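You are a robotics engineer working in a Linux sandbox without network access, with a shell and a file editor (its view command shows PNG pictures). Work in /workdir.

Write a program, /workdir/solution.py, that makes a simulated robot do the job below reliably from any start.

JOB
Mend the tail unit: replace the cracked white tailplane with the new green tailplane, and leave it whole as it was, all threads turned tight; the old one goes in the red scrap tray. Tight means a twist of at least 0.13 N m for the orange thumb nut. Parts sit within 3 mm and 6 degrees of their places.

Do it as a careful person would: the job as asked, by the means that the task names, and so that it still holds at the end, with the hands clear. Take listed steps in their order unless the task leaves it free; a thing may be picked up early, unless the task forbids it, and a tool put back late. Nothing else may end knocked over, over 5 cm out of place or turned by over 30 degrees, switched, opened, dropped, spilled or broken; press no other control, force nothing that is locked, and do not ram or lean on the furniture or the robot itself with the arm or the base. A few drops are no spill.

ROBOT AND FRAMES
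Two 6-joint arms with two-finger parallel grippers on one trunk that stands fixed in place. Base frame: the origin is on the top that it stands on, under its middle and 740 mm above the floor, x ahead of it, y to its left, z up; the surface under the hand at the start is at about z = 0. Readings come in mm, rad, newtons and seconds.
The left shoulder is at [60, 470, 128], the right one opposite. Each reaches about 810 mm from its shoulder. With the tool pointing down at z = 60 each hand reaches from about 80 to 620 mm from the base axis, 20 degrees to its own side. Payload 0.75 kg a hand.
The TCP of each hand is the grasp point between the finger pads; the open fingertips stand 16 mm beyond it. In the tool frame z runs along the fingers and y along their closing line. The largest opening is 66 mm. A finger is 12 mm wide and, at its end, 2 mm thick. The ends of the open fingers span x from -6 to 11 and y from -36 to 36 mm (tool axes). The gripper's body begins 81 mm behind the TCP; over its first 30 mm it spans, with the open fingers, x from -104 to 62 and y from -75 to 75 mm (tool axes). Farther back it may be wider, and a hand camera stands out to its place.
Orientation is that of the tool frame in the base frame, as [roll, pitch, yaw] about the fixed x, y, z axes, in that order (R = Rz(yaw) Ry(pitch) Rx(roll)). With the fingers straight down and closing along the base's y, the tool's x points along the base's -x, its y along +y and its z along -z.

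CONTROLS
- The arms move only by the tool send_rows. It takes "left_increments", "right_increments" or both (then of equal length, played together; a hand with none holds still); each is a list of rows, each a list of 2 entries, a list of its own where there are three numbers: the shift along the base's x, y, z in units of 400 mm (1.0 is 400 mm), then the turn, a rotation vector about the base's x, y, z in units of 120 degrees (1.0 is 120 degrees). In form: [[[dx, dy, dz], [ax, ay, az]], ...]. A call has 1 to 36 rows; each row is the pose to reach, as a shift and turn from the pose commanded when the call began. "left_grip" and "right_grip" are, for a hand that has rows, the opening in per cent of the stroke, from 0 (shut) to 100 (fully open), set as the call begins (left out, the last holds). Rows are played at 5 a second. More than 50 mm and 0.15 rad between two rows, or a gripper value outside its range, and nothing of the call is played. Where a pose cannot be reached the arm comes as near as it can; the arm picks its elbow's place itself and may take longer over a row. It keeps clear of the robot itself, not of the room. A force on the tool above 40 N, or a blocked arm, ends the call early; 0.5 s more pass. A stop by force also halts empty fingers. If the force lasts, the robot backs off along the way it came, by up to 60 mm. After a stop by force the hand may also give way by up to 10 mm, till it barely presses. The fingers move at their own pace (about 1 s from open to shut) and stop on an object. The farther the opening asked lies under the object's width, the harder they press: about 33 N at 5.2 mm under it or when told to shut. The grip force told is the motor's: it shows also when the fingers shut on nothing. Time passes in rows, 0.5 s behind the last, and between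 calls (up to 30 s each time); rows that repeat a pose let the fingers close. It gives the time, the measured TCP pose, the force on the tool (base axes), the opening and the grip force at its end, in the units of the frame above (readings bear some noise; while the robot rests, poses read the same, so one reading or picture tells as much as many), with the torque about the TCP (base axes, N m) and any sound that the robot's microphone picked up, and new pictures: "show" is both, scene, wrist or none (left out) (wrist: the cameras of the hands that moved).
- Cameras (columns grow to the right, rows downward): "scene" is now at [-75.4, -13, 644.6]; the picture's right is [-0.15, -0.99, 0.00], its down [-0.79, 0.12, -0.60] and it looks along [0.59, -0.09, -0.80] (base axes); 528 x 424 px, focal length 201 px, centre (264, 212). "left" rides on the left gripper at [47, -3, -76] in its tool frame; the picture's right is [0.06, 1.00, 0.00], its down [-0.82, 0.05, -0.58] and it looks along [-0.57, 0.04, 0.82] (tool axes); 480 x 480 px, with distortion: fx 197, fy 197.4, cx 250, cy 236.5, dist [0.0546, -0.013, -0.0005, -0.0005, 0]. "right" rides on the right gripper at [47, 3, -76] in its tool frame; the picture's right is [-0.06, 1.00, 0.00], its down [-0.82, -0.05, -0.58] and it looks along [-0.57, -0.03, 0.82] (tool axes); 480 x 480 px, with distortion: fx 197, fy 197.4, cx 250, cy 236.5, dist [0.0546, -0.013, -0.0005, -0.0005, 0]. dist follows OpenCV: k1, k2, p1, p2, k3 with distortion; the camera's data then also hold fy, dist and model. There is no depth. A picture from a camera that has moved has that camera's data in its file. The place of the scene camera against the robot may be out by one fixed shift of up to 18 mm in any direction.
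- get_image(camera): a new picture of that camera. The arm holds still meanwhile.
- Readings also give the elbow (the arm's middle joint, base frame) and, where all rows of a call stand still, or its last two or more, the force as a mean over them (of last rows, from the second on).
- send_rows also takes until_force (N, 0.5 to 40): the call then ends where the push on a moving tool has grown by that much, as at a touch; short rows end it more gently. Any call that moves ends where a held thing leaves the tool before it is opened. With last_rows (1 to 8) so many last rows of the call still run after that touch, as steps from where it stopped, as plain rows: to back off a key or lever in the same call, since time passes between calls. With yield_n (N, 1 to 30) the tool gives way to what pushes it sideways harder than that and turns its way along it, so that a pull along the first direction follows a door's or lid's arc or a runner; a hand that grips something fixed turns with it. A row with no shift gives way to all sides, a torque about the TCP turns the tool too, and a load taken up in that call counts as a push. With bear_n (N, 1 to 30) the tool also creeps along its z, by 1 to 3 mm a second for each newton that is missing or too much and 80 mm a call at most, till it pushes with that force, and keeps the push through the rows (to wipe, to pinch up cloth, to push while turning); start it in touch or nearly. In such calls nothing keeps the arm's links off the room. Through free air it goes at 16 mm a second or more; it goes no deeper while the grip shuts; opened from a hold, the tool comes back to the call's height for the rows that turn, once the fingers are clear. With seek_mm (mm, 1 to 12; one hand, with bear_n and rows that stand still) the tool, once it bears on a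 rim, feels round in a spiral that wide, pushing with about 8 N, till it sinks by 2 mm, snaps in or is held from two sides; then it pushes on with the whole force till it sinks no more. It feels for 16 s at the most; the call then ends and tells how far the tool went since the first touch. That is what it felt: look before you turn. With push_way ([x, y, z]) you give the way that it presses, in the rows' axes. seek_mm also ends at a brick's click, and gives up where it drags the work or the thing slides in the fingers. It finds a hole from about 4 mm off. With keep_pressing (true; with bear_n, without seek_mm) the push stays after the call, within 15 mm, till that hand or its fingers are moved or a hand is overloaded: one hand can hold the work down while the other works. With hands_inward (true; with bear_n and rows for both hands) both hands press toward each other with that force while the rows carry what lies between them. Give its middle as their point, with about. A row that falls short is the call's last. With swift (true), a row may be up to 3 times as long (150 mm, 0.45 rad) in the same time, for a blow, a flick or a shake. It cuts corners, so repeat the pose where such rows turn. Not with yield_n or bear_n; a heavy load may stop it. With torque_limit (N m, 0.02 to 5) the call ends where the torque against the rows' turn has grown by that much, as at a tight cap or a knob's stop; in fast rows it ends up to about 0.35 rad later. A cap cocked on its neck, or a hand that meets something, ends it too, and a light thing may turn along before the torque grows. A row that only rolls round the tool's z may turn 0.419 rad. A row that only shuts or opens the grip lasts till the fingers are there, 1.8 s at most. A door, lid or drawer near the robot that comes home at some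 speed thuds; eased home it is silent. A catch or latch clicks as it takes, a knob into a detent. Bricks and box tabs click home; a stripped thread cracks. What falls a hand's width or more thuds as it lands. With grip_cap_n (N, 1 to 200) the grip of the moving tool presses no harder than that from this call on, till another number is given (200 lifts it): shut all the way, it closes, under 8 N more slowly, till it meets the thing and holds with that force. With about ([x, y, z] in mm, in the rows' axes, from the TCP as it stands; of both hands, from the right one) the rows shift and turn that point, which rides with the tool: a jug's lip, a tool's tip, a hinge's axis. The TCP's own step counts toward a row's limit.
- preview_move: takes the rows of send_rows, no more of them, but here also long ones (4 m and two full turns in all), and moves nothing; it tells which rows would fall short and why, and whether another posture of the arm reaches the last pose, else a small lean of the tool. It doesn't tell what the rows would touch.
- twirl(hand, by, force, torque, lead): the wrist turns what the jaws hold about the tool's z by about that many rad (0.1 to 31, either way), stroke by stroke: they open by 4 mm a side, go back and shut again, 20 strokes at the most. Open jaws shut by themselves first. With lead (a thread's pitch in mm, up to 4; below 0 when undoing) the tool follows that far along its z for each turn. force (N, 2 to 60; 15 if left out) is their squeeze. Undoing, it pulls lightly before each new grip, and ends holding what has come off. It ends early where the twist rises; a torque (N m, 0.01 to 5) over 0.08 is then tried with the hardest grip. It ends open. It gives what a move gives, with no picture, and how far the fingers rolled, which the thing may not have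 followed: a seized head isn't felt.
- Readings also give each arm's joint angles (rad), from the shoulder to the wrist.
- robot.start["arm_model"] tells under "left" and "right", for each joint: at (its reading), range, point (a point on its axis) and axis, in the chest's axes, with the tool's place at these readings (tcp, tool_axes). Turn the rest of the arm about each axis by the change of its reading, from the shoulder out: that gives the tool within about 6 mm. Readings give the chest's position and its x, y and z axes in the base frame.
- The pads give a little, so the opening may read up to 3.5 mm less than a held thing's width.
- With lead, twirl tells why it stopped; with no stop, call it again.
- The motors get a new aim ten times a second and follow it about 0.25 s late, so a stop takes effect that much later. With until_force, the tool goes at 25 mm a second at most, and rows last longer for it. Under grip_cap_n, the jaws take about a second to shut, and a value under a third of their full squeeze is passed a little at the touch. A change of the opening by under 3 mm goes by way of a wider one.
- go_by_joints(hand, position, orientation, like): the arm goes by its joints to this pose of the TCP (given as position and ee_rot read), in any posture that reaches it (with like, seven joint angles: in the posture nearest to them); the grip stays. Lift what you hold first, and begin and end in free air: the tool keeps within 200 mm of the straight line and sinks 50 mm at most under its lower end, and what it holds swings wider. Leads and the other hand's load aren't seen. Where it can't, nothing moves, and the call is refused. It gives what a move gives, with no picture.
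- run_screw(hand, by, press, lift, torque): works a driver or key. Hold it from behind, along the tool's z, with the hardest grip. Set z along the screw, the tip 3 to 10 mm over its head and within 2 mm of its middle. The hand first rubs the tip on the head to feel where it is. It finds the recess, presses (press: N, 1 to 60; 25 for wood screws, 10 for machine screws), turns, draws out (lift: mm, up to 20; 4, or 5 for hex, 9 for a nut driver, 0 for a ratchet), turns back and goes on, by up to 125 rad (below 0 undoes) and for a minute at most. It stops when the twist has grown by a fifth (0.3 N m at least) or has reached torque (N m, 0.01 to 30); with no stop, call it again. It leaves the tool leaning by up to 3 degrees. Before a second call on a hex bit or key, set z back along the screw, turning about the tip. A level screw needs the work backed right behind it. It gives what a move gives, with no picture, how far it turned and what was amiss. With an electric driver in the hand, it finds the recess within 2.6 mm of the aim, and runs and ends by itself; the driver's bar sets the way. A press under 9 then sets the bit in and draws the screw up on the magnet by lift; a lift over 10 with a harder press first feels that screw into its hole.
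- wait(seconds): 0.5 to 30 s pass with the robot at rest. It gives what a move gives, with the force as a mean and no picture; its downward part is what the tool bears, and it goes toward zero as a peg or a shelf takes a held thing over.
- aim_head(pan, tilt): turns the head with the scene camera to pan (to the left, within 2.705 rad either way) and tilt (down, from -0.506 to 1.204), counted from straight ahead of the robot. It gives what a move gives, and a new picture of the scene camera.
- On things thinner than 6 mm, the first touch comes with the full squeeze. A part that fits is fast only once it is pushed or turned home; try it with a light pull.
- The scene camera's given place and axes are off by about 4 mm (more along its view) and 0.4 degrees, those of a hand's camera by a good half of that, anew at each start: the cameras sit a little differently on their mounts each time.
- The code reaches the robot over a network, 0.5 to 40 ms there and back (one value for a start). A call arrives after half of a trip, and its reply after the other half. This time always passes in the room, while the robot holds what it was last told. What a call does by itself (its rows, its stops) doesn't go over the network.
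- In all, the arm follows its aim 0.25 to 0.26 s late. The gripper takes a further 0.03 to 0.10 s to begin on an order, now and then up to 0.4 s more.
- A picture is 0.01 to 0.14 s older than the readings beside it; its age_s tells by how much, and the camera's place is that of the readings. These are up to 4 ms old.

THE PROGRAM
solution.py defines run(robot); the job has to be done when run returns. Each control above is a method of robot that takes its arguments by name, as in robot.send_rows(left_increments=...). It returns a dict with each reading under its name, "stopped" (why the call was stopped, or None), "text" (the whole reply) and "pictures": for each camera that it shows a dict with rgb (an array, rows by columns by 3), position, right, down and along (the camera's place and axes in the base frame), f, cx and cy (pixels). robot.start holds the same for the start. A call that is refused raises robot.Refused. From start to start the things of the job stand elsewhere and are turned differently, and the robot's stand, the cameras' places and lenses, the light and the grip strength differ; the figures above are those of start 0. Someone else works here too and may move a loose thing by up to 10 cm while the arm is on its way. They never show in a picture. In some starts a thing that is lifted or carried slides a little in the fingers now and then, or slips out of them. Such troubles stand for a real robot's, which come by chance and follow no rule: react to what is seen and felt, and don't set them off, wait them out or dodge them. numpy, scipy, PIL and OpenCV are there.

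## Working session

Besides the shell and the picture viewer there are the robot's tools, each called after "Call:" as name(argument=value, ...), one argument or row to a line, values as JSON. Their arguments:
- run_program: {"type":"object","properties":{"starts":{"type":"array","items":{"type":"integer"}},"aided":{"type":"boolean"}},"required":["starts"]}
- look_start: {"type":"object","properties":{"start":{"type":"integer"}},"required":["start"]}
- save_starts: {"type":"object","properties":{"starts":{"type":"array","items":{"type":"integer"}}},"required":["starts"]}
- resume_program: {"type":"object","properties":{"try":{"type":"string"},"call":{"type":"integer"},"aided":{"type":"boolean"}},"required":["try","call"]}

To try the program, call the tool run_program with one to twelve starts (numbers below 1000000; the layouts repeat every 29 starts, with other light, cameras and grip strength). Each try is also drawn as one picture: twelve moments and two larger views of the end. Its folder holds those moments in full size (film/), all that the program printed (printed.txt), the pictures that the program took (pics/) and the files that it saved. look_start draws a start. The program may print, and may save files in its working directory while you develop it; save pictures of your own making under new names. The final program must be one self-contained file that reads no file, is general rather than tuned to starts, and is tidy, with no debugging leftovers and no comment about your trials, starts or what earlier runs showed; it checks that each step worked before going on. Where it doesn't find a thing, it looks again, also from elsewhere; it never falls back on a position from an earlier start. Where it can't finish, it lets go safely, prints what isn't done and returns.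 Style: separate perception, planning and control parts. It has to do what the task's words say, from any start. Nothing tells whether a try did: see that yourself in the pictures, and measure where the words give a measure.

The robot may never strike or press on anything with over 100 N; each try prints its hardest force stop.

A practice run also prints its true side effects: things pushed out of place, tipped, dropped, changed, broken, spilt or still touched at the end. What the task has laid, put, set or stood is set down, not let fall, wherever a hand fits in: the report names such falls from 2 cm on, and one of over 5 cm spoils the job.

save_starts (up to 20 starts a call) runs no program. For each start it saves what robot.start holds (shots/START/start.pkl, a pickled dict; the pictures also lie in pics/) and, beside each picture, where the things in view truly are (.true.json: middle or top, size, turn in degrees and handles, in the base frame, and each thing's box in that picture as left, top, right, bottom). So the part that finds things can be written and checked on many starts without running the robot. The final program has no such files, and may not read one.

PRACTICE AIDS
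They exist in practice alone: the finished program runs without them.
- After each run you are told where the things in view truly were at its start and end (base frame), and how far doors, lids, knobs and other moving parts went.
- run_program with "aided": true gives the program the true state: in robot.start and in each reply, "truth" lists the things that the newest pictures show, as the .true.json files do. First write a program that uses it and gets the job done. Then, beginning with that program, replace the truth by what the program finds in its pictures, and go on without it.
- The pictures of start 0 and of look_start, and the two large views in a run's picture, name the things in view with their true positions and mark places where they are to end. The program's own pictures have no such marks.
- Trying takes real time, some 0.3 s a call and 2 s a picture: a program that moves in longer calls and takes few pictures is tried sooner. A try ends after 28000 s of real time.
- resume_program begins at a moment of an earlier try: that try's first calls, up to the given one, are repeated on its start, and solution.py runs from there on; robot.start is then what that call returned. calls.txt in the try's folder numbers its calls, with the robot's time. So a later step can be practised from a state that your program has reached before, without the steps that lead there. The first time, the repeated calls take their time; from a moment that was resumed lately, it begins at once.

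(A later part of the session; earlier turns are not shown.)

Call:
run_program(
  starts=[200,201,202,203,204,205,206,207,208,209,210,216],
)

```text
start 200: the program ran to its end; ended at 694 s after 347 calls; force stops 0; side effects: none; picture: runs/044_start200/film.png
truly, at the start (base frame, mm): new green tailplane middle [395.0, 300.0, 33.0], turned -90.0 degrees; orange thumb nut middle [320.0, 76.0, 93.0], turned -90.0 degrees; orange thumb nut middle [320.0, 24.0, 93.0], turned -90.0 degrees; cracked white tailplane middle [320.0, 50.0, 82.0], turned -90.0 degrees; tail scrap top [415.0, -185.0, 13.0], turned -90.0 degrees; tail boom middle [326.0, 50.0, 78.0], turned -90.0 degrees; tail repair board middle [340.0, 50.0, 15.0], turned -90.0 degrees; red scrap tray middle [415.0, -185.0, 24.0], turned -90.0 degrees; tail leaflet middle [602.0, 75.0, 133.0], turned -89.0 degrees
truly, at the end (base frame, mm): new green tailplane middle [320.0, 49.0, 82.0], turned -89.0 degrees; orange thumb nut middle [320.0, 74.0, 93.0], turned -98.0 degrees; orange thumb nut middle [319.0, 22.0, 93.0], turned -47.0 degrees; cracked white tailplane middle [414.0, -183.0, 17.0], turned -89.0 degrees; tail scrap top [415.0, -186.0, 13.0], turned -90.0 degrees; red scrap tray middle [415.0, -186.0, 24.0], turned -90.0 degrees; tail boom middle [326.0, 48.0, 78.0], turned -91.0 degrees; tail repair board middle [340.0, 49.0, 15.0], turned -90.0 degrees; tail leaflet middle [602.0, 75.0, 133.0], turned -89.0 degrees
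The tail unit is mended.

start 201: the program ran to its end; ended at 753 s after 373 calls; force stops 0; side effects: none; picture: runs/044_start201/film.png
truly, at the start (base frame, mm): new green tailplane middle [345.0, 250.0, 33.0], turned -90.0 degrees; orange thumb nut middle [270.0, 26.0, 93.0], turned -90.0 degrees; orange thumb nut middle [270.0, -26.0, 93.0], turned -90.0 degrees; cracked white tailplane middle [270.0, 0.0, 82.0], turned -90.0 degrees; tail scrap top [365.0, -235.0, 13.0], turned -90.0 degrees; red scrap tray middle [365.0, -235.0, 24.0], turned -90.0 degrees; tail boom middle [276.0, 0.0, 78.0], turned -90.0 degrees; tail repair board middle [290.0, 0.0, 15.0], turned -90.0 degrees; tail leaflet middle [555.0, 32.0, 133.0], turned -93.0 degrees
truly, at the end (base frame, mm): new green tailplane middle [270.0, -1.0, 82.0], turned -90.0 degrees; orange thumb nut middle [270.0, 26.0, 93.0], turned -71.0 degrees; orange thumb nut middle [270.0, -26.0, 93.0], turned -139.0 degrees; cracked white tailplane middle [364.0, -235.0, 17.0], turned -90.0 degrees; tail scrap top [365.0, -235.0, 13.0], turned -90.0 degrees; red scrap tray middle [365.0, -235.0, 24.0], turned -90.0 degrees; tail boom middle [277.0, -1.0, 78.0], turned -90.0 degrees; tail repair board middle [290.0, 0.0, 15.0], turned -90.0 degrees; tail leaflet middle [555.0, 32.0, 133.0], turned -93.0 degrees
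Trouble: the thumb nut is not where it was expected
The tail unit is mended.

start 202: the program ran to its end; ended at 727 s after 361 calls; force stops 0; side effects: none; picture: runs/044_start202/film.png
truly, at the start (base frame, mm): new green tailplane middle [395.0, 250.0, 33.0], turned -90.0 degrees; orange thumb nut middle [320.0, 26.0, 93.0], turned -90.0 degrees; orange thumb nut middle [320.0, -26.0, 93.0], turned -90.0 degrees; cracked white tailplane middle [320.0, 0.0, 82.0], turned -90.0 degrees; tail scrap top [415.0, -235.0, 13.0], turned -90.0 degrees; tail boom middle [326.0, 0.0, 78.0], turned -90.0 degrees; red scrap tray middle [415.0, -235.0, 24.0], turned -90.0 degrees; tail repair board middle [340.0, 0.0, 15.0], turned -90.0 degrees; tail leaflet middle [601.0, -90.0, 133.0], turned -89.0 degrees
truly, at the end (base frame, mm): new green tailplane middle [320.0, 1.0, 82.0], turned -90.0 degrees; orange thumb nut middle [320.0, 26.0, 93.0], turned -63.0 degrees; orange thumb nut middle [320.0, -26.0, 93.0], turned 91.0 degrees; cracked white tailplane middle [414.0, -237.0, 17.0], turned -89.0 degrees; tail scrap top [415.0, -235.0, 13.0], turned -90.0 degrees; red scrap tray middle [415.0, -235.0, 24.0], turned -90.0 degrees; tail boom middle [326.0, 0.0, 78.0], turned -90.0 degrees; tail leaflet middle [601.0, -90.0, 133.0], turned -89.0 degrees; tail repair board middle [340.0, 0.0, 15.0], turned -90.0 degrees
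Trouble: the thumb nut is not where it was expected
The tail unit is mended.

start 203: the program ran to its end; ended at 864 s after 407 calls; force stops 0; side effects: none; picture: runs/044_start203/film.png
truly, at the start (base frame, mm): new green tailplane middle [345.0, 250.0, 33.0], turned -90.0 degrees; orange thumb nut middle [270.0, 26.0, 93.0], turned -90.0 degrees; orange thumb nut middle [270.0, -26.0, 93.0], turned -90.0 degrees; cracked white tailplane middle [270.0, 0.0, 82.0], turned -90.0 degrees; tail scrap top [365.0, -235.0, 13.0], turned -90.0 degrees; red scrap tray middle [365.0, -235.0, 24.0], turned -90.0 degrees; tail boom middle [276.0, 0.0, 78.0], turned -90.0 degrees; tail repair board middle [290.0, 0.0, 15.0], turned -90.0 degrees; tail leaflet middle [551.0, -12.0, 133.0], turned -88.0 degrees
truly, at the end (base frame, mm): new green tailplane middle [270.0, 0.0, 82.0], turned -91.0 degrees; orange thumb nut middle [271.0, 26.0, 93.0], turned -69.0 degrees; orange thumb nut middle [270.0, -26.0, 93.0], turned 111.0 degrees; cracked white tailplane middle [365.0, -235.0, 17.0], turned -90.0 degrees; tail scrap top [365.0, -235.0, 13.0], turned -90.0 degrees; red scrap tray middle [365.0, -235.0, 24.0], turned -90.0 degrees; tail boom middle [277.0, 0.0, 78.0], turned -91.0 degrees; tail repair board middle [290.0, 0.0, 15.0], turned -90.0 degrees; tail leaflet middle [551.0, -12.0, 133.0], turned -88.0 degrees
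Trouble: stopped in row 9 (right hand): the held thing left the tool; the commanded pose is now the measured one
Trouble: stopped in row 9 (right hand): the held thing left the tool; the commanded pose is now the measured one
Trouble: the thumb nut is not where it was expected
The tail unit is mended.

start 204: the program ran to its end; ended at 613 s after 291 calls; force stops 0; side effects: none; picture: runs/044_start204/film.png
truly, at the start (base frame, mm): new green tailplane middle [345.0, 250.0, 33.0], turned -90.0 degrees; orange thumb nut middle [270.0, 26.0, 93.0], turned -90.0 degrees; orange thumb nut middle [270.0, -26.0, 93.0], turned -90.0 degrees; cracked white tailplane middle [270.0, 0.0, 82.0], turned -90.0 degrees; tail scrap top [365.0, -235.0, 13.0], turned -90.0 degrees; red scrap tray middle [365.0, -235.0, 24.0], turned -90.0 degrees; tail boom middle [276.0, 0.0, 78.0], turned -90.0 degrees; tail repair board middle [290.0, 0.0, 15.0], turned -90.0 degrees; tail leaflet middle [556.0, -59.0, 133.0], turned -91.0 degrees
truly, at the end (base frame, mm): new green tailplane middle [271.0, 0.0, 82.0], turned -90.0 degrees; orange thumb nut middle [271.0, 25.0, 93.0], turned -53.0 degrees; orange thumb nut middle [271.0, -27.0, 93.0], turned 171.0 degrees; cracked white tailplane middle [362.0, -234.0, 17.0], turned -90.0 degrees; tail scrap top [365.0, -235.0, 13.0], turned -90.0 degrees; red scrap tray middle [365.0, -235.0, 24.0], turned -90.0 degrees; tail boom middle [277.0, -1.0, 78.0], turned -90.0 degrees; tail repair board middle [290.0, 0.0, 15.0], turned -90.0 degrees; tail leaflet middle [556.0, -59.0, 133.0], turned -91.0 degrees
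The tail unit is mended.

start 205: the program ran to its end; ended at 794 s after 385 calls; force stops 0; side effects: none; picture: runs/044_start205/film.png
truly, at the start (base frame, mm): new green tailplane middle [295.0, 250.0, 33.0], turned -90.0 degrees; orange thumb nut middle [220.0, 26.0, 93.0], turned -90.0 degrees; orange thumb nut middle [220.0, -26.0, 93.0], turned -90.0 degrees; cracked white tailplane middle [220.0, 0.0, 82.0], turned -90.0 degrees; tail scrap top [315.0, -235.0, 13.0], turned -90.0 degrees; tail leaflet middle [508.0, -22.0, 133.0], turned -90.0 degrees; red scrap tray middle [315.0, -235.0, 24.0], turned -90.0 degrees; tail boom middle [226.0, 0.0, 78.0], turned -90.0 degrees; tail repair board middle [240.0, 0.0, 15.0], turned -90.0 degrees
truly, at the end (base frame, mm): new green tailplane middle [219.0, -1.0, 82.0], turned -89.0 degrees; orange thumb nut middle [219.0, 25.0, 93.0], turned -65.0 degrees; orange thumb nut middle [220.0, -27.0, 93.0], turned 158.0 degrees; cracked white tailplane middle [316.0, -234.0, 17.0], turned -90.0 degrees; tail scrap top [315.0, -235.0, 13.0], turned -90.0 degrees; red scrap tray middle [315.0, -235.0, 24.0], turned -90.0 degrees; tail boom middle [226.0, -1.0, 78.0], turned -89.0 degrees; tail repair board middle [240.0, 0.0, 15.0], turned -90.0 degrees; tail leaflet middle [508.0, -22.0, 133.0], turned -90.0 degrees
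Trouble: stopped in row 9 (left hand): the held thing left the tool; the commanded pose is now the measured one
The tail unit is mended.

start 206: the program ran to its end; ended at 770 s after 375 calls; force stops 0; side effects: none; picture: runs/044_start206/film.png
truly, at the start (base frame, mm): new green tailplane middle [395.0, 200.0, 33.0], turned -90.0 degrees; orange thumb nut middle [320.0, -24.0, 93.0], turned -90.0 degrees; orange thumb nut middle [320.0, -76.0, 93.0], turned -90.0 degrees; cracked white tailplane middle [320.0, -50.0, 82.0], turned -90.0 degrees; tail scrap top [415.0, -285.0, 13.0], turned -90.0 degrees; tail boom middle [326.0, -50.0, 78.0], turned -90.0 degrees; tail repair board middle [340.0, -50.0, 15.0], turned -90.0 degrees; red scrap tray middle [415.0, -285.0, 24.0], turned -90.0 degrees; tail leaflet middle [598.0, -34.0, 133.0], turned -92.0 degrees
truly, at the end (base frame, mm): new green tailplane middle [320.0, -49.0, 82.0], turned -90.0 degrees; orange thumb nut middle [321.0, -23.0, 93.0], turned 175.0 degrees; orange thumb nut middle [320.0, -75.0, 93.0], turned 107.0 degrees; cracked white tailplane middle [416.0, -286.0, 17.0], turned -90.0 degrees; tail scrap top [415.0, -284.0, 13.0], turned -90.0 degrees; red scrap tray middle [415.0, -284.0, 24.0], turned -90.0 degrees; tail boom middle [327.0, -49.0, 78.0], turned -90.0 degrees; tail repair board middle [340.0, -49.0, 15.0], turned -90.0 degrees; tail leaflet middle [598.0, -34.0, 133.0], turned -92.0 degrees
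Trouble: the thumb nut is not where it was expected
Trouble: the thumb nut is not where it was expected
The tail unit is mended.

start 207: the program ran to its end; ended at 808 s after 426 calls; force stops 0; side effects: none; picture: runs/044_start207/film.png
truly, at the start (base frame, mm): new green tailplane middle [395.0, 300.0, 33.0], turned -90.0 degrees; orange thumb nut middle [320.0, 76.0, 93.0], turned -90.0 degrees; orange thumb nut middle [320.0, 24.0, 93.0], turned -90.0 degrees; cracked white tailplane middle [320.0, 50.0, 82.0], turned -90.0 degrees; tail scrap top [415.0, -185.0, 13.0], turned -90.0 degrees; tail boom middle [326.0, 50.0, 78.0], turned -90.0 degrees; red scrap tray middle [415.0, -185.0, 24.0], turned -90.0 degrees; tail repair board middle [340.0, 50.0, 15.0], turned -90.0 degrees; tail leaflet middle [599.0, 86.0, 133.0], turned -90.0 degrees
truly, at the end (base frame, mm): new green tailplane middle [321.0, 51.0, 82.0], turned -90.0 degrees; orange thumb nut middle [321.0, 76.0, 93.0], turned -79.0 degrees; orange thumb nut middle [321.0, 24.0, 93.0], turned -76.0 degrees; cracked white tailplane middle [415.0, -185.0, 17.0], turned -90.0 degrees; tail scrap top [415.0, -186.0, 13.0], turned -90.0 degrees; red scrap tray middle [415.0, -186.0, 24.0], turned -90.0 degrees; tail boom middle [327.0, 50.0, 78.0], turned -90.0 degrees; tail repair board middle [340.0, 49.0, 15.0], turned -90.0 degrees; tail leaflet middle [599.0, 86.0, 133.0], turned -90.0 degrees
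The tail unit is mended.

start 208: the program ran to its end; ended at 658 s after 309 calls; force stops 0; side effects: none; picture: runs/044_start208/film.png
truly, at the start (base frame, mm): new green tailplane middle [345.0, 250.0, 33.0], turned -90.0 degrees; orange thumb nut middle [270.0, 26.0, 93.0], turned -90.0 degrees; orange thumb nut middle [270.0, -26.0, 93.0], turned -90.0 degrees; cracked white tailplane middle [270.0, 0.0, 82.0], turned -90.0 degrees; tail scrap top [365.0, -235.0, 13.0], turned -90.0 degrees; tail boom middle [276.0, 0.0, 78.0], turned -90.0 degrees; red scrap tray middle [365.0, -235.0, 24.0], turned -90.0 degrees; tail repair board middle [290.0, 0.0, 15.0], turned -90.0 degrees; tail leaflet middle [553.0, -56.0, 133.0], turned -88.0 degrees
truly, at the end (base frame, mm): new green tailplane middle [270.0, 0.0, 82.0], turned -91.0 degrees; orange thumb nut middle [271.0, 25.0, 93.0], turned -70.0 degrees; orange thumb nut middle [270.0, -27.0, 93.0], turned 153.0 degrees; cracked white tailplane middle [364.0, -235.0, 17.0], turned -90.0 degrees; tail scrap top [365.0, -235.0, 13.0], turned -90.0 degrees; red scrap tray middle [365.0, -235.0, 24.0], turned -90.0 degrees; tail boom middle [277.0, -1.0, 78.0], turned -91.0 degrees; tail repair board middle [290.0, 0.0, 15.0], turned -90.0 degrees; tail leaflet middle [553.0, -56.0, 133.0], turned -88.0 degrees
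Trouble: the two thumb nuts are not seen on their studs
The tail unit is mended.

start 209: the program ran to its end; ended at 633 s after 298 calls; force stops 0; side effects: none; picture: runs/044_start209/film.png
truly, at the start (base frame, mm): new green tailplane middle [395.0, 300.0, 33.0], turned -90.0 degrees; orange thumb nut middle [320.0, 76.0, 93.0], turned -90.0 degrees; orange thumb nut middle [320.0, 24.0, 93.0], turned -90.0 degrees; cracked white tailplane middle [320.0, 50.0, 82.0], turned -90.0 degrees; tail scrap top [415.0, -185.0, 13.0], turned -90.0 degrees; tail boom middle [326.0, 50.0, 78.0], turned -90.0 degrees; tail repair board middle [340.0, 50.0, 15.0], turned -90.0 degrees; red scrap tray middle [415.0, -185.0, 24.0], turned -90.0 degrees; tail leaflet middle [598.0, 16.0, 133.0], turned -91.0 degrees
truly, at the end (base frame, mm): new green tailplane middle [321.0, 51.0, 82.0], turned -89.0 degrees; orange thumb nut middle [321.0, 76.0, 93.0], turned -95.0 degrees; orange thumb nut middle [320.0, 24.0, 93.0], turned -64.0 degrees; cracked white tailplane middle [416.0, -185.0, 17.0], turned -90.0 degrees; tail scrap top [415.0, -185.0, 13.0], turned -90.0 degrees; red scrap tray middle [415.0, -185.0, 24.0], turned -90.0 degrees; tail boom middle [327.0, 50.0, 78.0], turned -91.0 degrees; tail repair board middle [340.0, 50.0, 15.0], turned -90.0 degrees; tail leaflet middle [598.0, 16.0, 133.0], turned -91.0 degrees
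The tail unit is mended.

start 210: the program ran to its end; ended at 673 s after 352 calls; force stops 0; side effects: none; picture: runs/044_start210/film.png
truly, at the start (base frame, mm): new green tailplane middle [395.0, 200.0, 33.0], turned -90.0 degrees; orange thumb nut middle [320.0, -24.0, 93.0], turned -90.0 degrees; orange thumb nut middle [320.0, -76.0, 93.0], turned -90.0 degrees; cracked white tailplane middle [320.0, -50.0, 82.0], turned -90.0 degrees; tail scrap top [415.0, -285.0, 13.0], turned -90.0 degrees; red scrap tray middle [415.0, -285.0, 24.0], turned -90.0 degrees; tail boom middle [326.0, -50.0, 78.0], turned -90.0 degrees; tail repair board middle [340.0, -50.0, 15.0], turned -90.0 degrees; tail leaflet middle [615.0, -3.0, 133.0], turned -89.0 degrees
truly, at the end (base frame, mm): new green tailplane middle [319.0, -49.0, 82.0], turned -90.0 degrees; orange thumb nut middle [320.0, -24.0, 93.0], turned 174.0 degrees; orange thumb nut middle [319.0, -76.0, 93.0], turned 159.0 degrees; cracked white tailplane middle [415.0, -284.0, 17.0], turned -90.0 degrees; tail scrap top [415.0, -284.0, 13.0], turned -90.0 degrees; red scrap tray middle [415.0, -284.0, 24.0], turned -90.0 degrees; tail boom middle [326.0, -50.0, 78.0], turned -90.0 degrees; tail repair board middle [340.0, -49.0, 15.0], turned -90.0 degrees; tail leaflet middle [615.0, -3.0, 133.0], turned -89.0 degrees
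The tail unit is mended.

start 216: the program ran to its end; ended at 707 s after 367 calls; force stops 0; side effects: none; picture: runs/044_start216/film.png
truly, at the start (base frame, mm): new green tailplane middle [345.0, 300.0, 33.0], turned -90.0 degrees; orange thumb nut middle [270.0, 76.0, 93.0], turned -90.0 degrees; orange thumb nut middle [270.0, 24.0, 93.0], turned -90.0 degrees; cracked white tailplane middle [270.0, 50.0, 82.0], turned -90.0 degrees; tail scrap top [365.0, -185.0, 13.0], turned -90.0 degrees; red scrap tray middle [365.0, -185.0, 24.0], turned -90.0 degrees; tail boom middle [276.0, 50.0, 78.0], turned -90.0 degrees; tail repair board middle [290.0, 50.0, 15.0], turned -90.0 degrees; tail leaflet middle [553.0, 39.0, 133.0], turned -87.0 degrees
truly, at the end (base frame, mm): new green tailplane middle [270.0, 50.0, 82.0], turned -89.0 degrees; orange thumb nut middle [270.0, 75.0, 93.0], turned -67.0 degrees; orange thumb nut middle [270.0, 23.0, 93.0], turned -71.0 degrees; cracked white tailplane middle [364.0, -187.0, 17.0], turned -89.0 degrees; tail scrap top [365.0, -186.0, 13.0], turned -90.0 degrees; red scrap tray middle [365.0, -186.0, 24.0], turned -90.0 degrees; tail boom middle [276.0, 49.0, 78.0], turned -90.0 degrees; tail repair board middle [290.0, 49.0, 15.0], turned -90.0 degrees; tail leaflet middle [553.0, 39.0, 133.0], turned -87.0 degrees
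The tail unit is mended.
```

View /workdir/runs/044_start203/film.png

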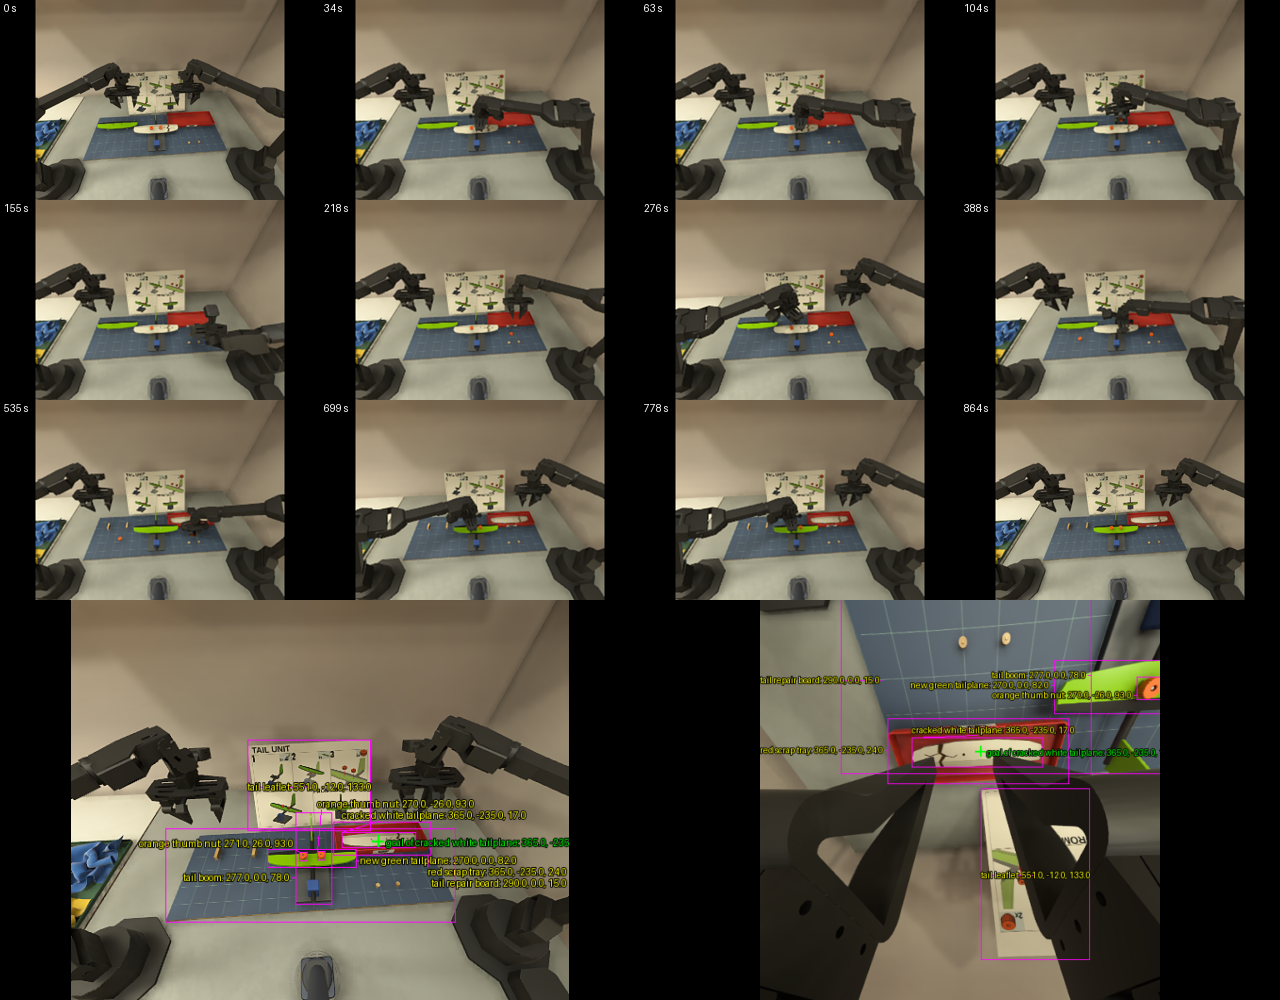

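```bash
cd /workdir && cat pv.py; ls runs/044_start203 | head; for s in 203 205; do echo == $s; grep -n -i "left the tool" runs/044_start$s/calls.txt | cut -c1-260; done; head -5 runs/044_start203/calls.txt | cut -c1-300; ls runs/044_start203/pics | head -5; ls runs/044_start203/pics | wc -l
```

```text
"""pv.py RUN idx,idx..: crops of the program's own pictures (around the fingertips)"""
import sys,glob,cv2,numpy as np
run=sys.argv[1]; fs=sorted(f for f in glob.glob('runs/'+run+'/pics/*.png') if 'scene' not in f)
lo,hi=map(int,sys.argv[2].split('-')); full=len(sys.argv)>3
ims=[]
for f in fs:
    n=int(f.split('/')[-1][:3])
    if lo<=n<=hi:
        im=np.ascontiguousarray(cv2.imread(f)[::-1,::-1])
        im=cv2.resize(im,(240,240),interpolation=cv2.INTER_AREA) if full else np.ascontiguousarray(im[170:410,110:350])
        cv2.putText(im,str(n),(4,16),0,0.55,(0,255,255),2); ims.append(im)
while len(ims)%6: ims.append(0*ims[0])
cv2.imwrite('tmp/s.png',np.vstack([np.hstack(ims[i:i+6]) for i in range(0,len(ims),6)])); print(len(ims))
calls.txt
film
film.png
pics
printed.txt
solution.py
== 203
== 205
1 0.9 s go_by_joints
2 1.7 s send_rows
3 4.0 s send_rows
4 4.8 s go_by_joints
5 5.5 s send_rows
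000_left.json
000_left.png
000_right.json
000_right.png
000_scene.json
252
```

```bash
cd /workdir && for s in 203 205; do echo == $s; grep -n "go_by_joints" runs/044_start$s/calls.txt | tr '\n' ';'; echo; done; cat runs/044_start203/pics/005_*.json | head -c 600; echo; ls runs/044_start203/pics | grep png | tr '\n' ' ' | head -c 2500
```

```text
== 203
1:1 0.9 s go_by_joints;4:4 4.8 s go_by_joints;51:51 112.4 s go_by_joints;56:56 119.7 s go_by_joints;100:100 204.1 s go_by_joints;105:105 211.7 s go_by_joints;220:220 481.6 s go_by_joints;224:224 488.2 s go_by_joints;
== 205
1:1 0.9 s go_by_joints;5:5 6.4 s go_by_joints;127:127 288.3 s go_by_joints;129:129 289.9 s go_by_joints;
{"position": [273.0, -149.6, 319.5], "right": [0.0576, 0.9983, -0.0098], "down": [0.8195, -0.0417, 0.5715], "along": [0.5702, -0.041, -0.8205], "f": 197.0, "cx": 250.0, "cy": 236.5, "fy": 197.4, "dist": [0.0546, -0.013, -0.0005, -0.0005, 0], "model": "radial", "age_s": 0.02}
000_left.png 000_right.png 000_scene.png 002_left.png 005_right.png 008_right.png 009_left.png 012_right.png 014_right.png 021_right.png 025_right.png 030_right.png 034_right.png 042_right.png 050_right.png 059_right.png 063_right.png 065_right.png 075_right.png 076_right.png 078_right.png 082_right.png 085_right.png 088_right.png 091_right.png 094_right.png 097_right.png 099_right.png 102_right.png 105_right.png 108_right.png 111_right.png 114_right.png 116_right.png 118_right.png 122_right.png 124_right.png 133_right.png 134_right.png 137_right.png 141_right.png 144_right.png 147_right.png 150_right.png 152_right.png 155_right.png 157_right.png 160_right.png 162_right.png 166_right.png 170_left.png 172_left.png 178_left.png 183_left.png 187_left.png 191_left.png 195_left.png 198_left.png 202_left.png 204_left.png 206_left.png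 210_left.png 213_right.png 215_right.png 222_right.png 223_right.png 225_right.png 226_right.png 229_right.png 233_left.png 234_left.png 235_left.png 238_left.png 240_left.png 242_left.png 244_left.png 245_left.png 249_left.png 250_left.png 251_left.png 254_left.png 257_right.png 259_right.png 267_right.png 268_right.png 269_right.png 271_right.png 275_right.png 279_right.png 281_right.png 284_right.png 286_right.png 288_right.png 290_right.png 295_right.png 296_right.png 298_right.png 300_right.png 304_right.png 309_right.png 313_right.png 320_right.png 324_right.png 329_right.png 359_right.png 362_left.png 364_left.png 366_left.png 370_left.png 371_left.png 376_left.png 378_left.png 383_left.png 387_left.png 393_left.png 398_left.png 405_left.png 412_left.png 442_left.png 445_left.png 447_left.png 449_left.png 451_left.png 453_left.png 455_left.png 457_left.png 
```

```bash
cd /workdir && python3 pv.py 044_start203 42-166 full && cp tmp/s.png tmp/s203.png; sed -n 44,52p runs/044_start203/calls.txt; sed -n 94,101p runs/044_start203/calls.txt; sed -n 120,128p runs/044_start205/calls.txt; python3 pv.py 044_start205 120-200 full
```

```text
42
44 99.8 s send_rows
45 101.5 s send_rows
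46 104.4 s send_rows
47 107.2 s send_rows
48 108.2 s send_rows
49 110.7 s send_rows
50 111.6 s send_rows
51 112.4 s go_by_joints
52 113.3 s send_rows
94 195.7 s send_rows
95 197.9 s send_rows
96 198.8 s send_rows
97 199.8 s send_rows
98 202.4 s send_rows
99 203.3 s send_rows
100 204.1 s go_by_joints
101 205.0 s send_rows
120 277.2 s send_rows
121 278.2 s send_rows
122 280.8 s send_rows
123 281.7 s send_rows
124 282.9 s send_rows
125 284.4 s send_rows
126 287.5 s send_rows
127 288.3 s go_by_joints
128 289.2 s send_rows
30
```

View /workdir/tmp/s203.png

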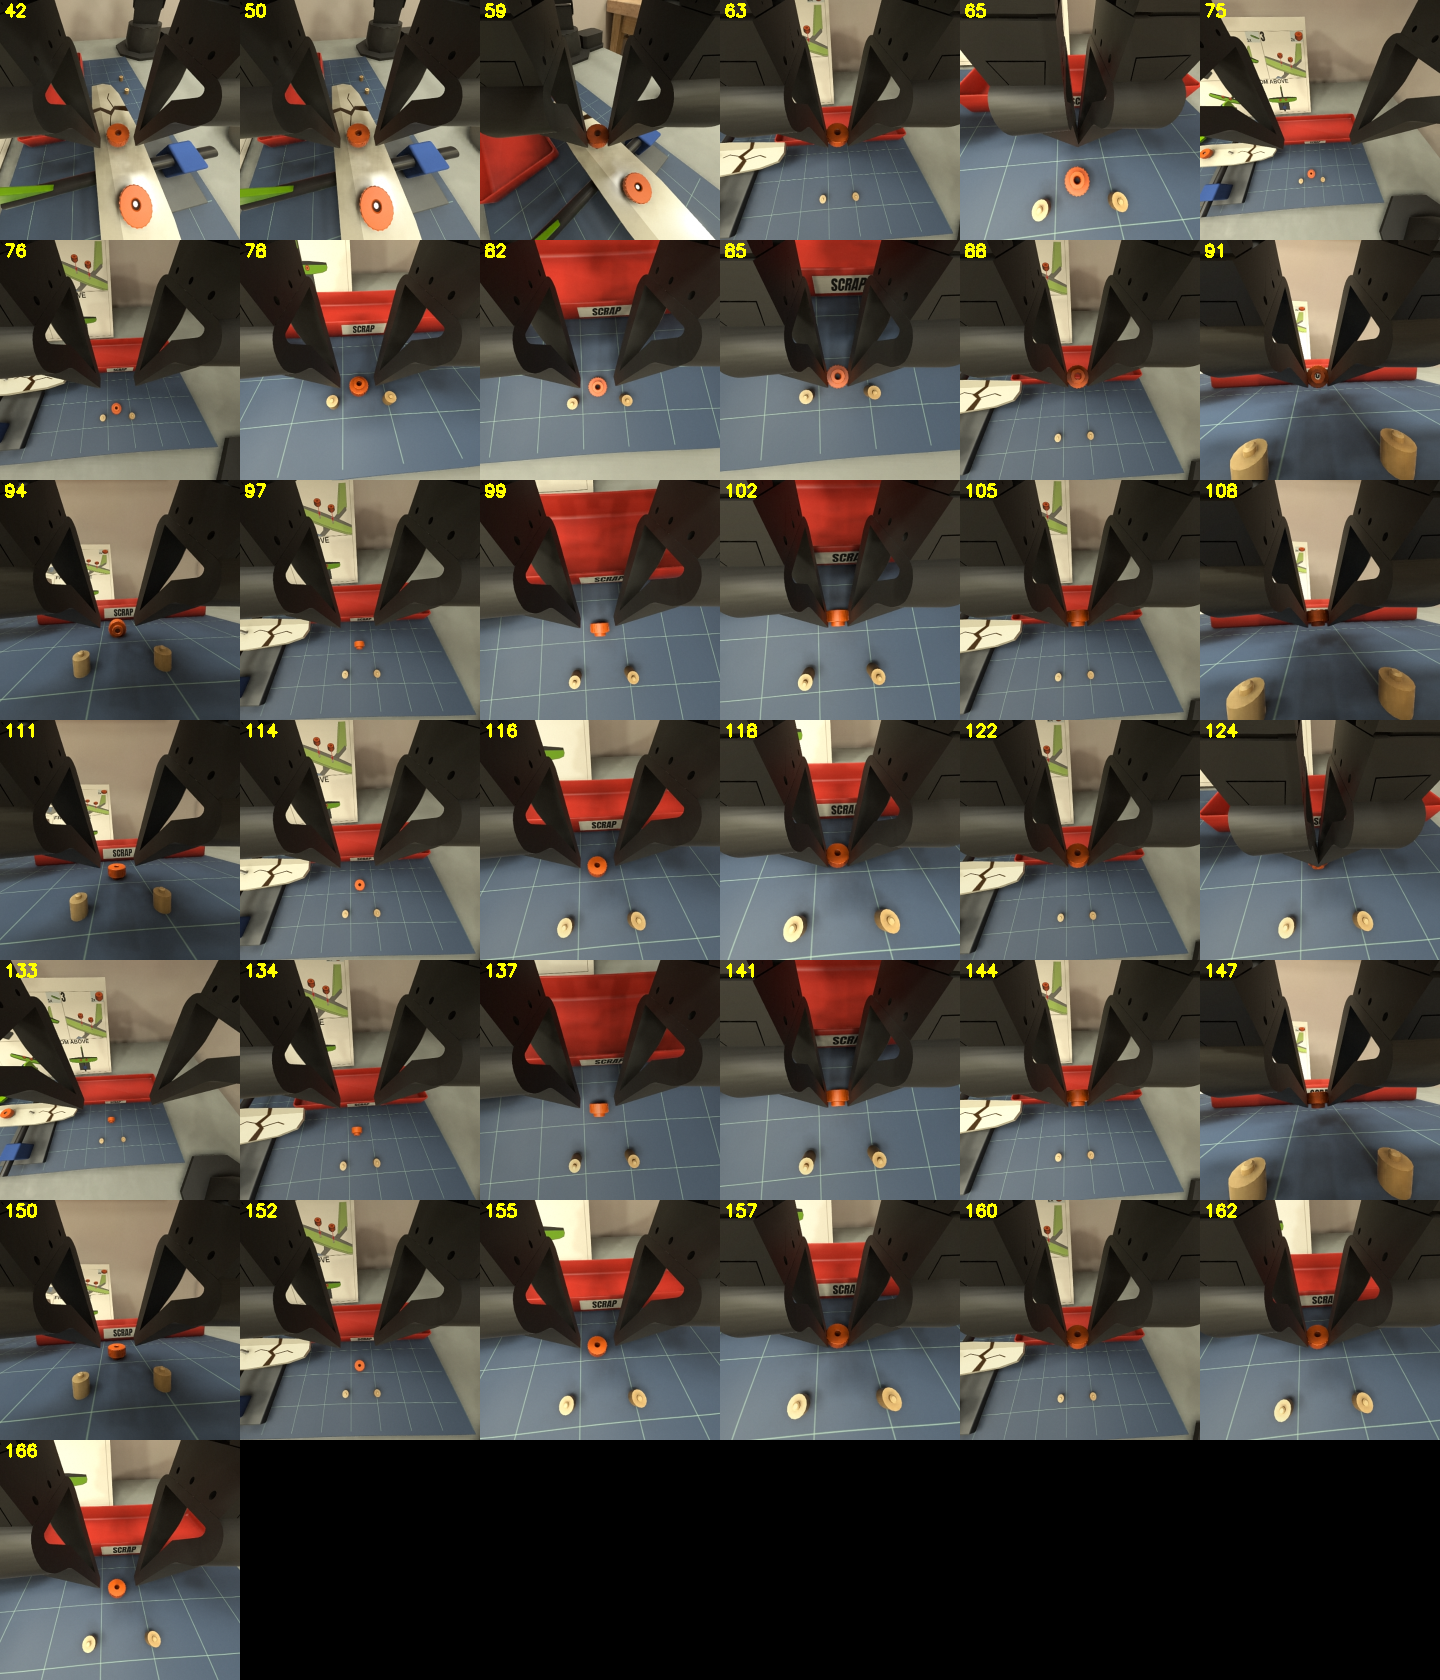

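View /workdir/tmp/s.png

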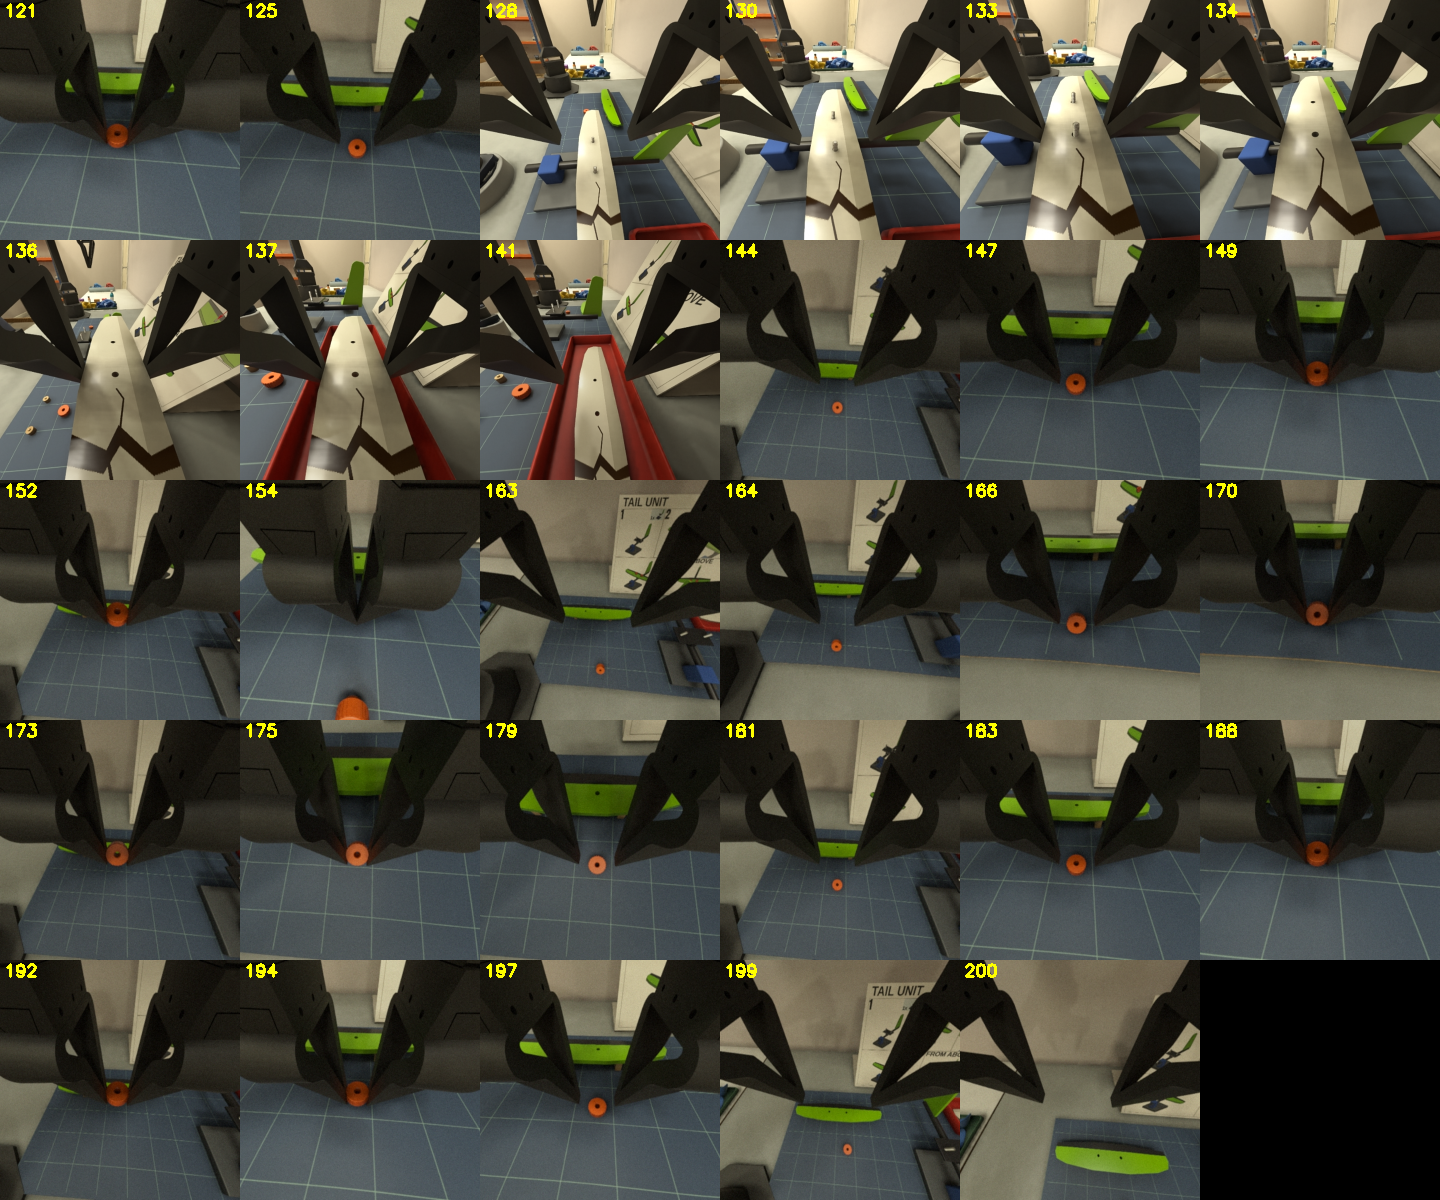

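```bash
cd /workdir && for s in 201 202 203 206 208; do echo == $s; grep "go_by_joints" runs/044_start$s/calls.txt | tr '\n' ';'; echo; ls runs/044_start$s/pics | grep png | tail -1; done; python3 - <<'E'
import glob
for s in (201,202,203,206,208):
    print(s,' '.join(f.split('/')[-1][:5] for f in sorted(glob.glob(f'/workdir/runs/044_start{s}/pics/*.png')) if int(f.split('/')[-1][:3])>150))
E
```

```text
== 201
1 1.0 s go_by_joints;4 5.2 s go_by_joints;142 318.1 s go_by_joints;146 324.7 s go_by_joints;
421_left.png
== 202
1 1.0 s go_by_joints;4 5.0 s go_by_joints;151 322.1 s go_by_joints;155 328.1 s go_by_joints;
410_left.png
== 203
1 0.9 s go_by_joints;4 4.8 s go_by_joints;51 112.4 s go_by_joints;56 119.7 s go_by_joints;100 204.1 s go_by_joints;105 211.7 s go_by_joints;220 481.6 s go_by_joints;224 488.2 s go_by_joints;
457_left.png
== 206
1 1.0 s go_by_joints;4 4.6 s go_by_joints;142 318.6 s go_by_joints;146 325.2 s go_by_joints;153 341.6 s go_by_joints;157 347.8 s go_by_joints;
423_left.png
== 208
1 0.9 s go_by_joints;4 4.7 s go_by_joints;288 604.2 s go_by_joints;290 606.0 s go_by_joints;
356_left.png
201 152_l 153_l 157_l 158_l 165_l 168_l 172_r 174_r 183_l 185_r 186_r 189_r 193_r 199_r 204_r 206_r 209_r 212_r 214_r 217_r 220_r 223_r 226_r 228_r 230_r 234_r 238_r 239_r 246_r 248_r 258_r 266_r 271_r 281_r 290_r 300_r 326_r 329_l 331_l 334_l 338_l 339_l 345_l 347_l 352_l 358_l 363_l 370_l 374_l 379_l 407_l 410_l 413_l 415_l 417_l 419_l 421_l
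202 151_r 156_l 158_l 160_l 163_l 164_l 167_l 168_l 176_l 179_l 183_r 185_r 193_l 196_r 197_r 199_r 203_r 205_r 208_r 210_r 214_r 216_r 218_r 221_r 223_r 228_r 229_r 236_r 238_r 242_r 247_r 252_r 258_r 264_r 269_r 300_r 303_l 305_l 309_l 313_l 317_l 318_l 325_l 327_l 333_l 337_l 345_l 349_l 354_l 364_l 392_l 395_l 397_l 399_l 401_l 404_l 406_l 408_l 410_l
203 152_r 155_r 157_r 160_r 162_r 166_r 170_l 172_l 178_l 183_l 187_l 191_l 195_l 198_l 202_l 204_l 206_l 210_l 213_r 215_r 222_r 223_r 225_r 226_r 229_r 233_l 234_l 235_l 238_l 240_l 242_l 244_l 245_l 249_l 250_l 251_l 254_l 257_r 259_r 267_r 268_r 269_r 271_r 275_r 279_r 281_r 284_r 286_r 288_r 290_r 295_r 296_r 298_r 300_r 304_r 309_r 313_r 320_r 324_r 329_r 359_r 362_l 364_l 366_l 370_l 371_l 376_l 378_l 383_l 387_l 393_l 398_l 405_l 412_l 442_l 445_l 447_l 449_l 451_l 453_l 455_l 457_l
206 153_l 154_l 162_l 165_l 169_r 171_r 174_r 182_r 183_r 184_r 186_r 194_r 195_r 196_r 199_r 202_r 205_r 208_r 211_r 214_r 216_r 218_r 221_r 225_r 229_r 230_r 231_r 233_r 239_r 247_r 253_r 257_r 262_r 267_r 300_r 302_r 304_r 307_r 314_r 318_r 319_r 323_r 325_r 335_r 341_r 348_r 356_r 366_r 375_r 404_r 408_l 411_l 413_l 415_l 417_l 419_l 421_l 423_l
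208 151_l 154_l 156_l 163_l 166_l 170_r 172_r 175_r 180_r 181_r 182_r 184_r 190_r 195_r 200_r 204_r 209_r 214_r 245_r 249_l 251_l 253_l 257_l 258_l 266_l 268_l 272_l 278_l 282_l 287_l 292_l 296_l 324_l 327_l 331_l 338_l 340_l 343_l 345_l 347_l 349_l 351_l 353_l 356_l
```

```bash
cd /workdir && python3 - <<'E'
import cv2,numpy as np,glob
def row(s,ns):
    out=[]
    for n in ns:
        f=[f for f in glob.glob(f'runs/044_start{s}/pics/{n:03d}_*.png') if 'scene' not in f][0]
        im=cv2.resize(np.ascontiguousarray(cv2.imread(f)[::-1,::-1]),(240,240),interpolation=cv2.INTER_AREA)
        cv2.putText(im,f'{s}:{n}',(4,16),0,0.55,(0,255,255),2); out.append(im)
    return np.hstack(out)
cv2.imwrite('tmp/s.png',np.vstack([row(201,[172,174,183,185,186,189]),row(202,[183,185,193,196,197,199]),row(203,[257,259,267,268,269,271]),row(206,[171,174,182,183,184,186]),row(206,[194,195,196,199,202,205]),row(208,[324,327,331,338,340,343])]))
E
```

```text
(no output)
```

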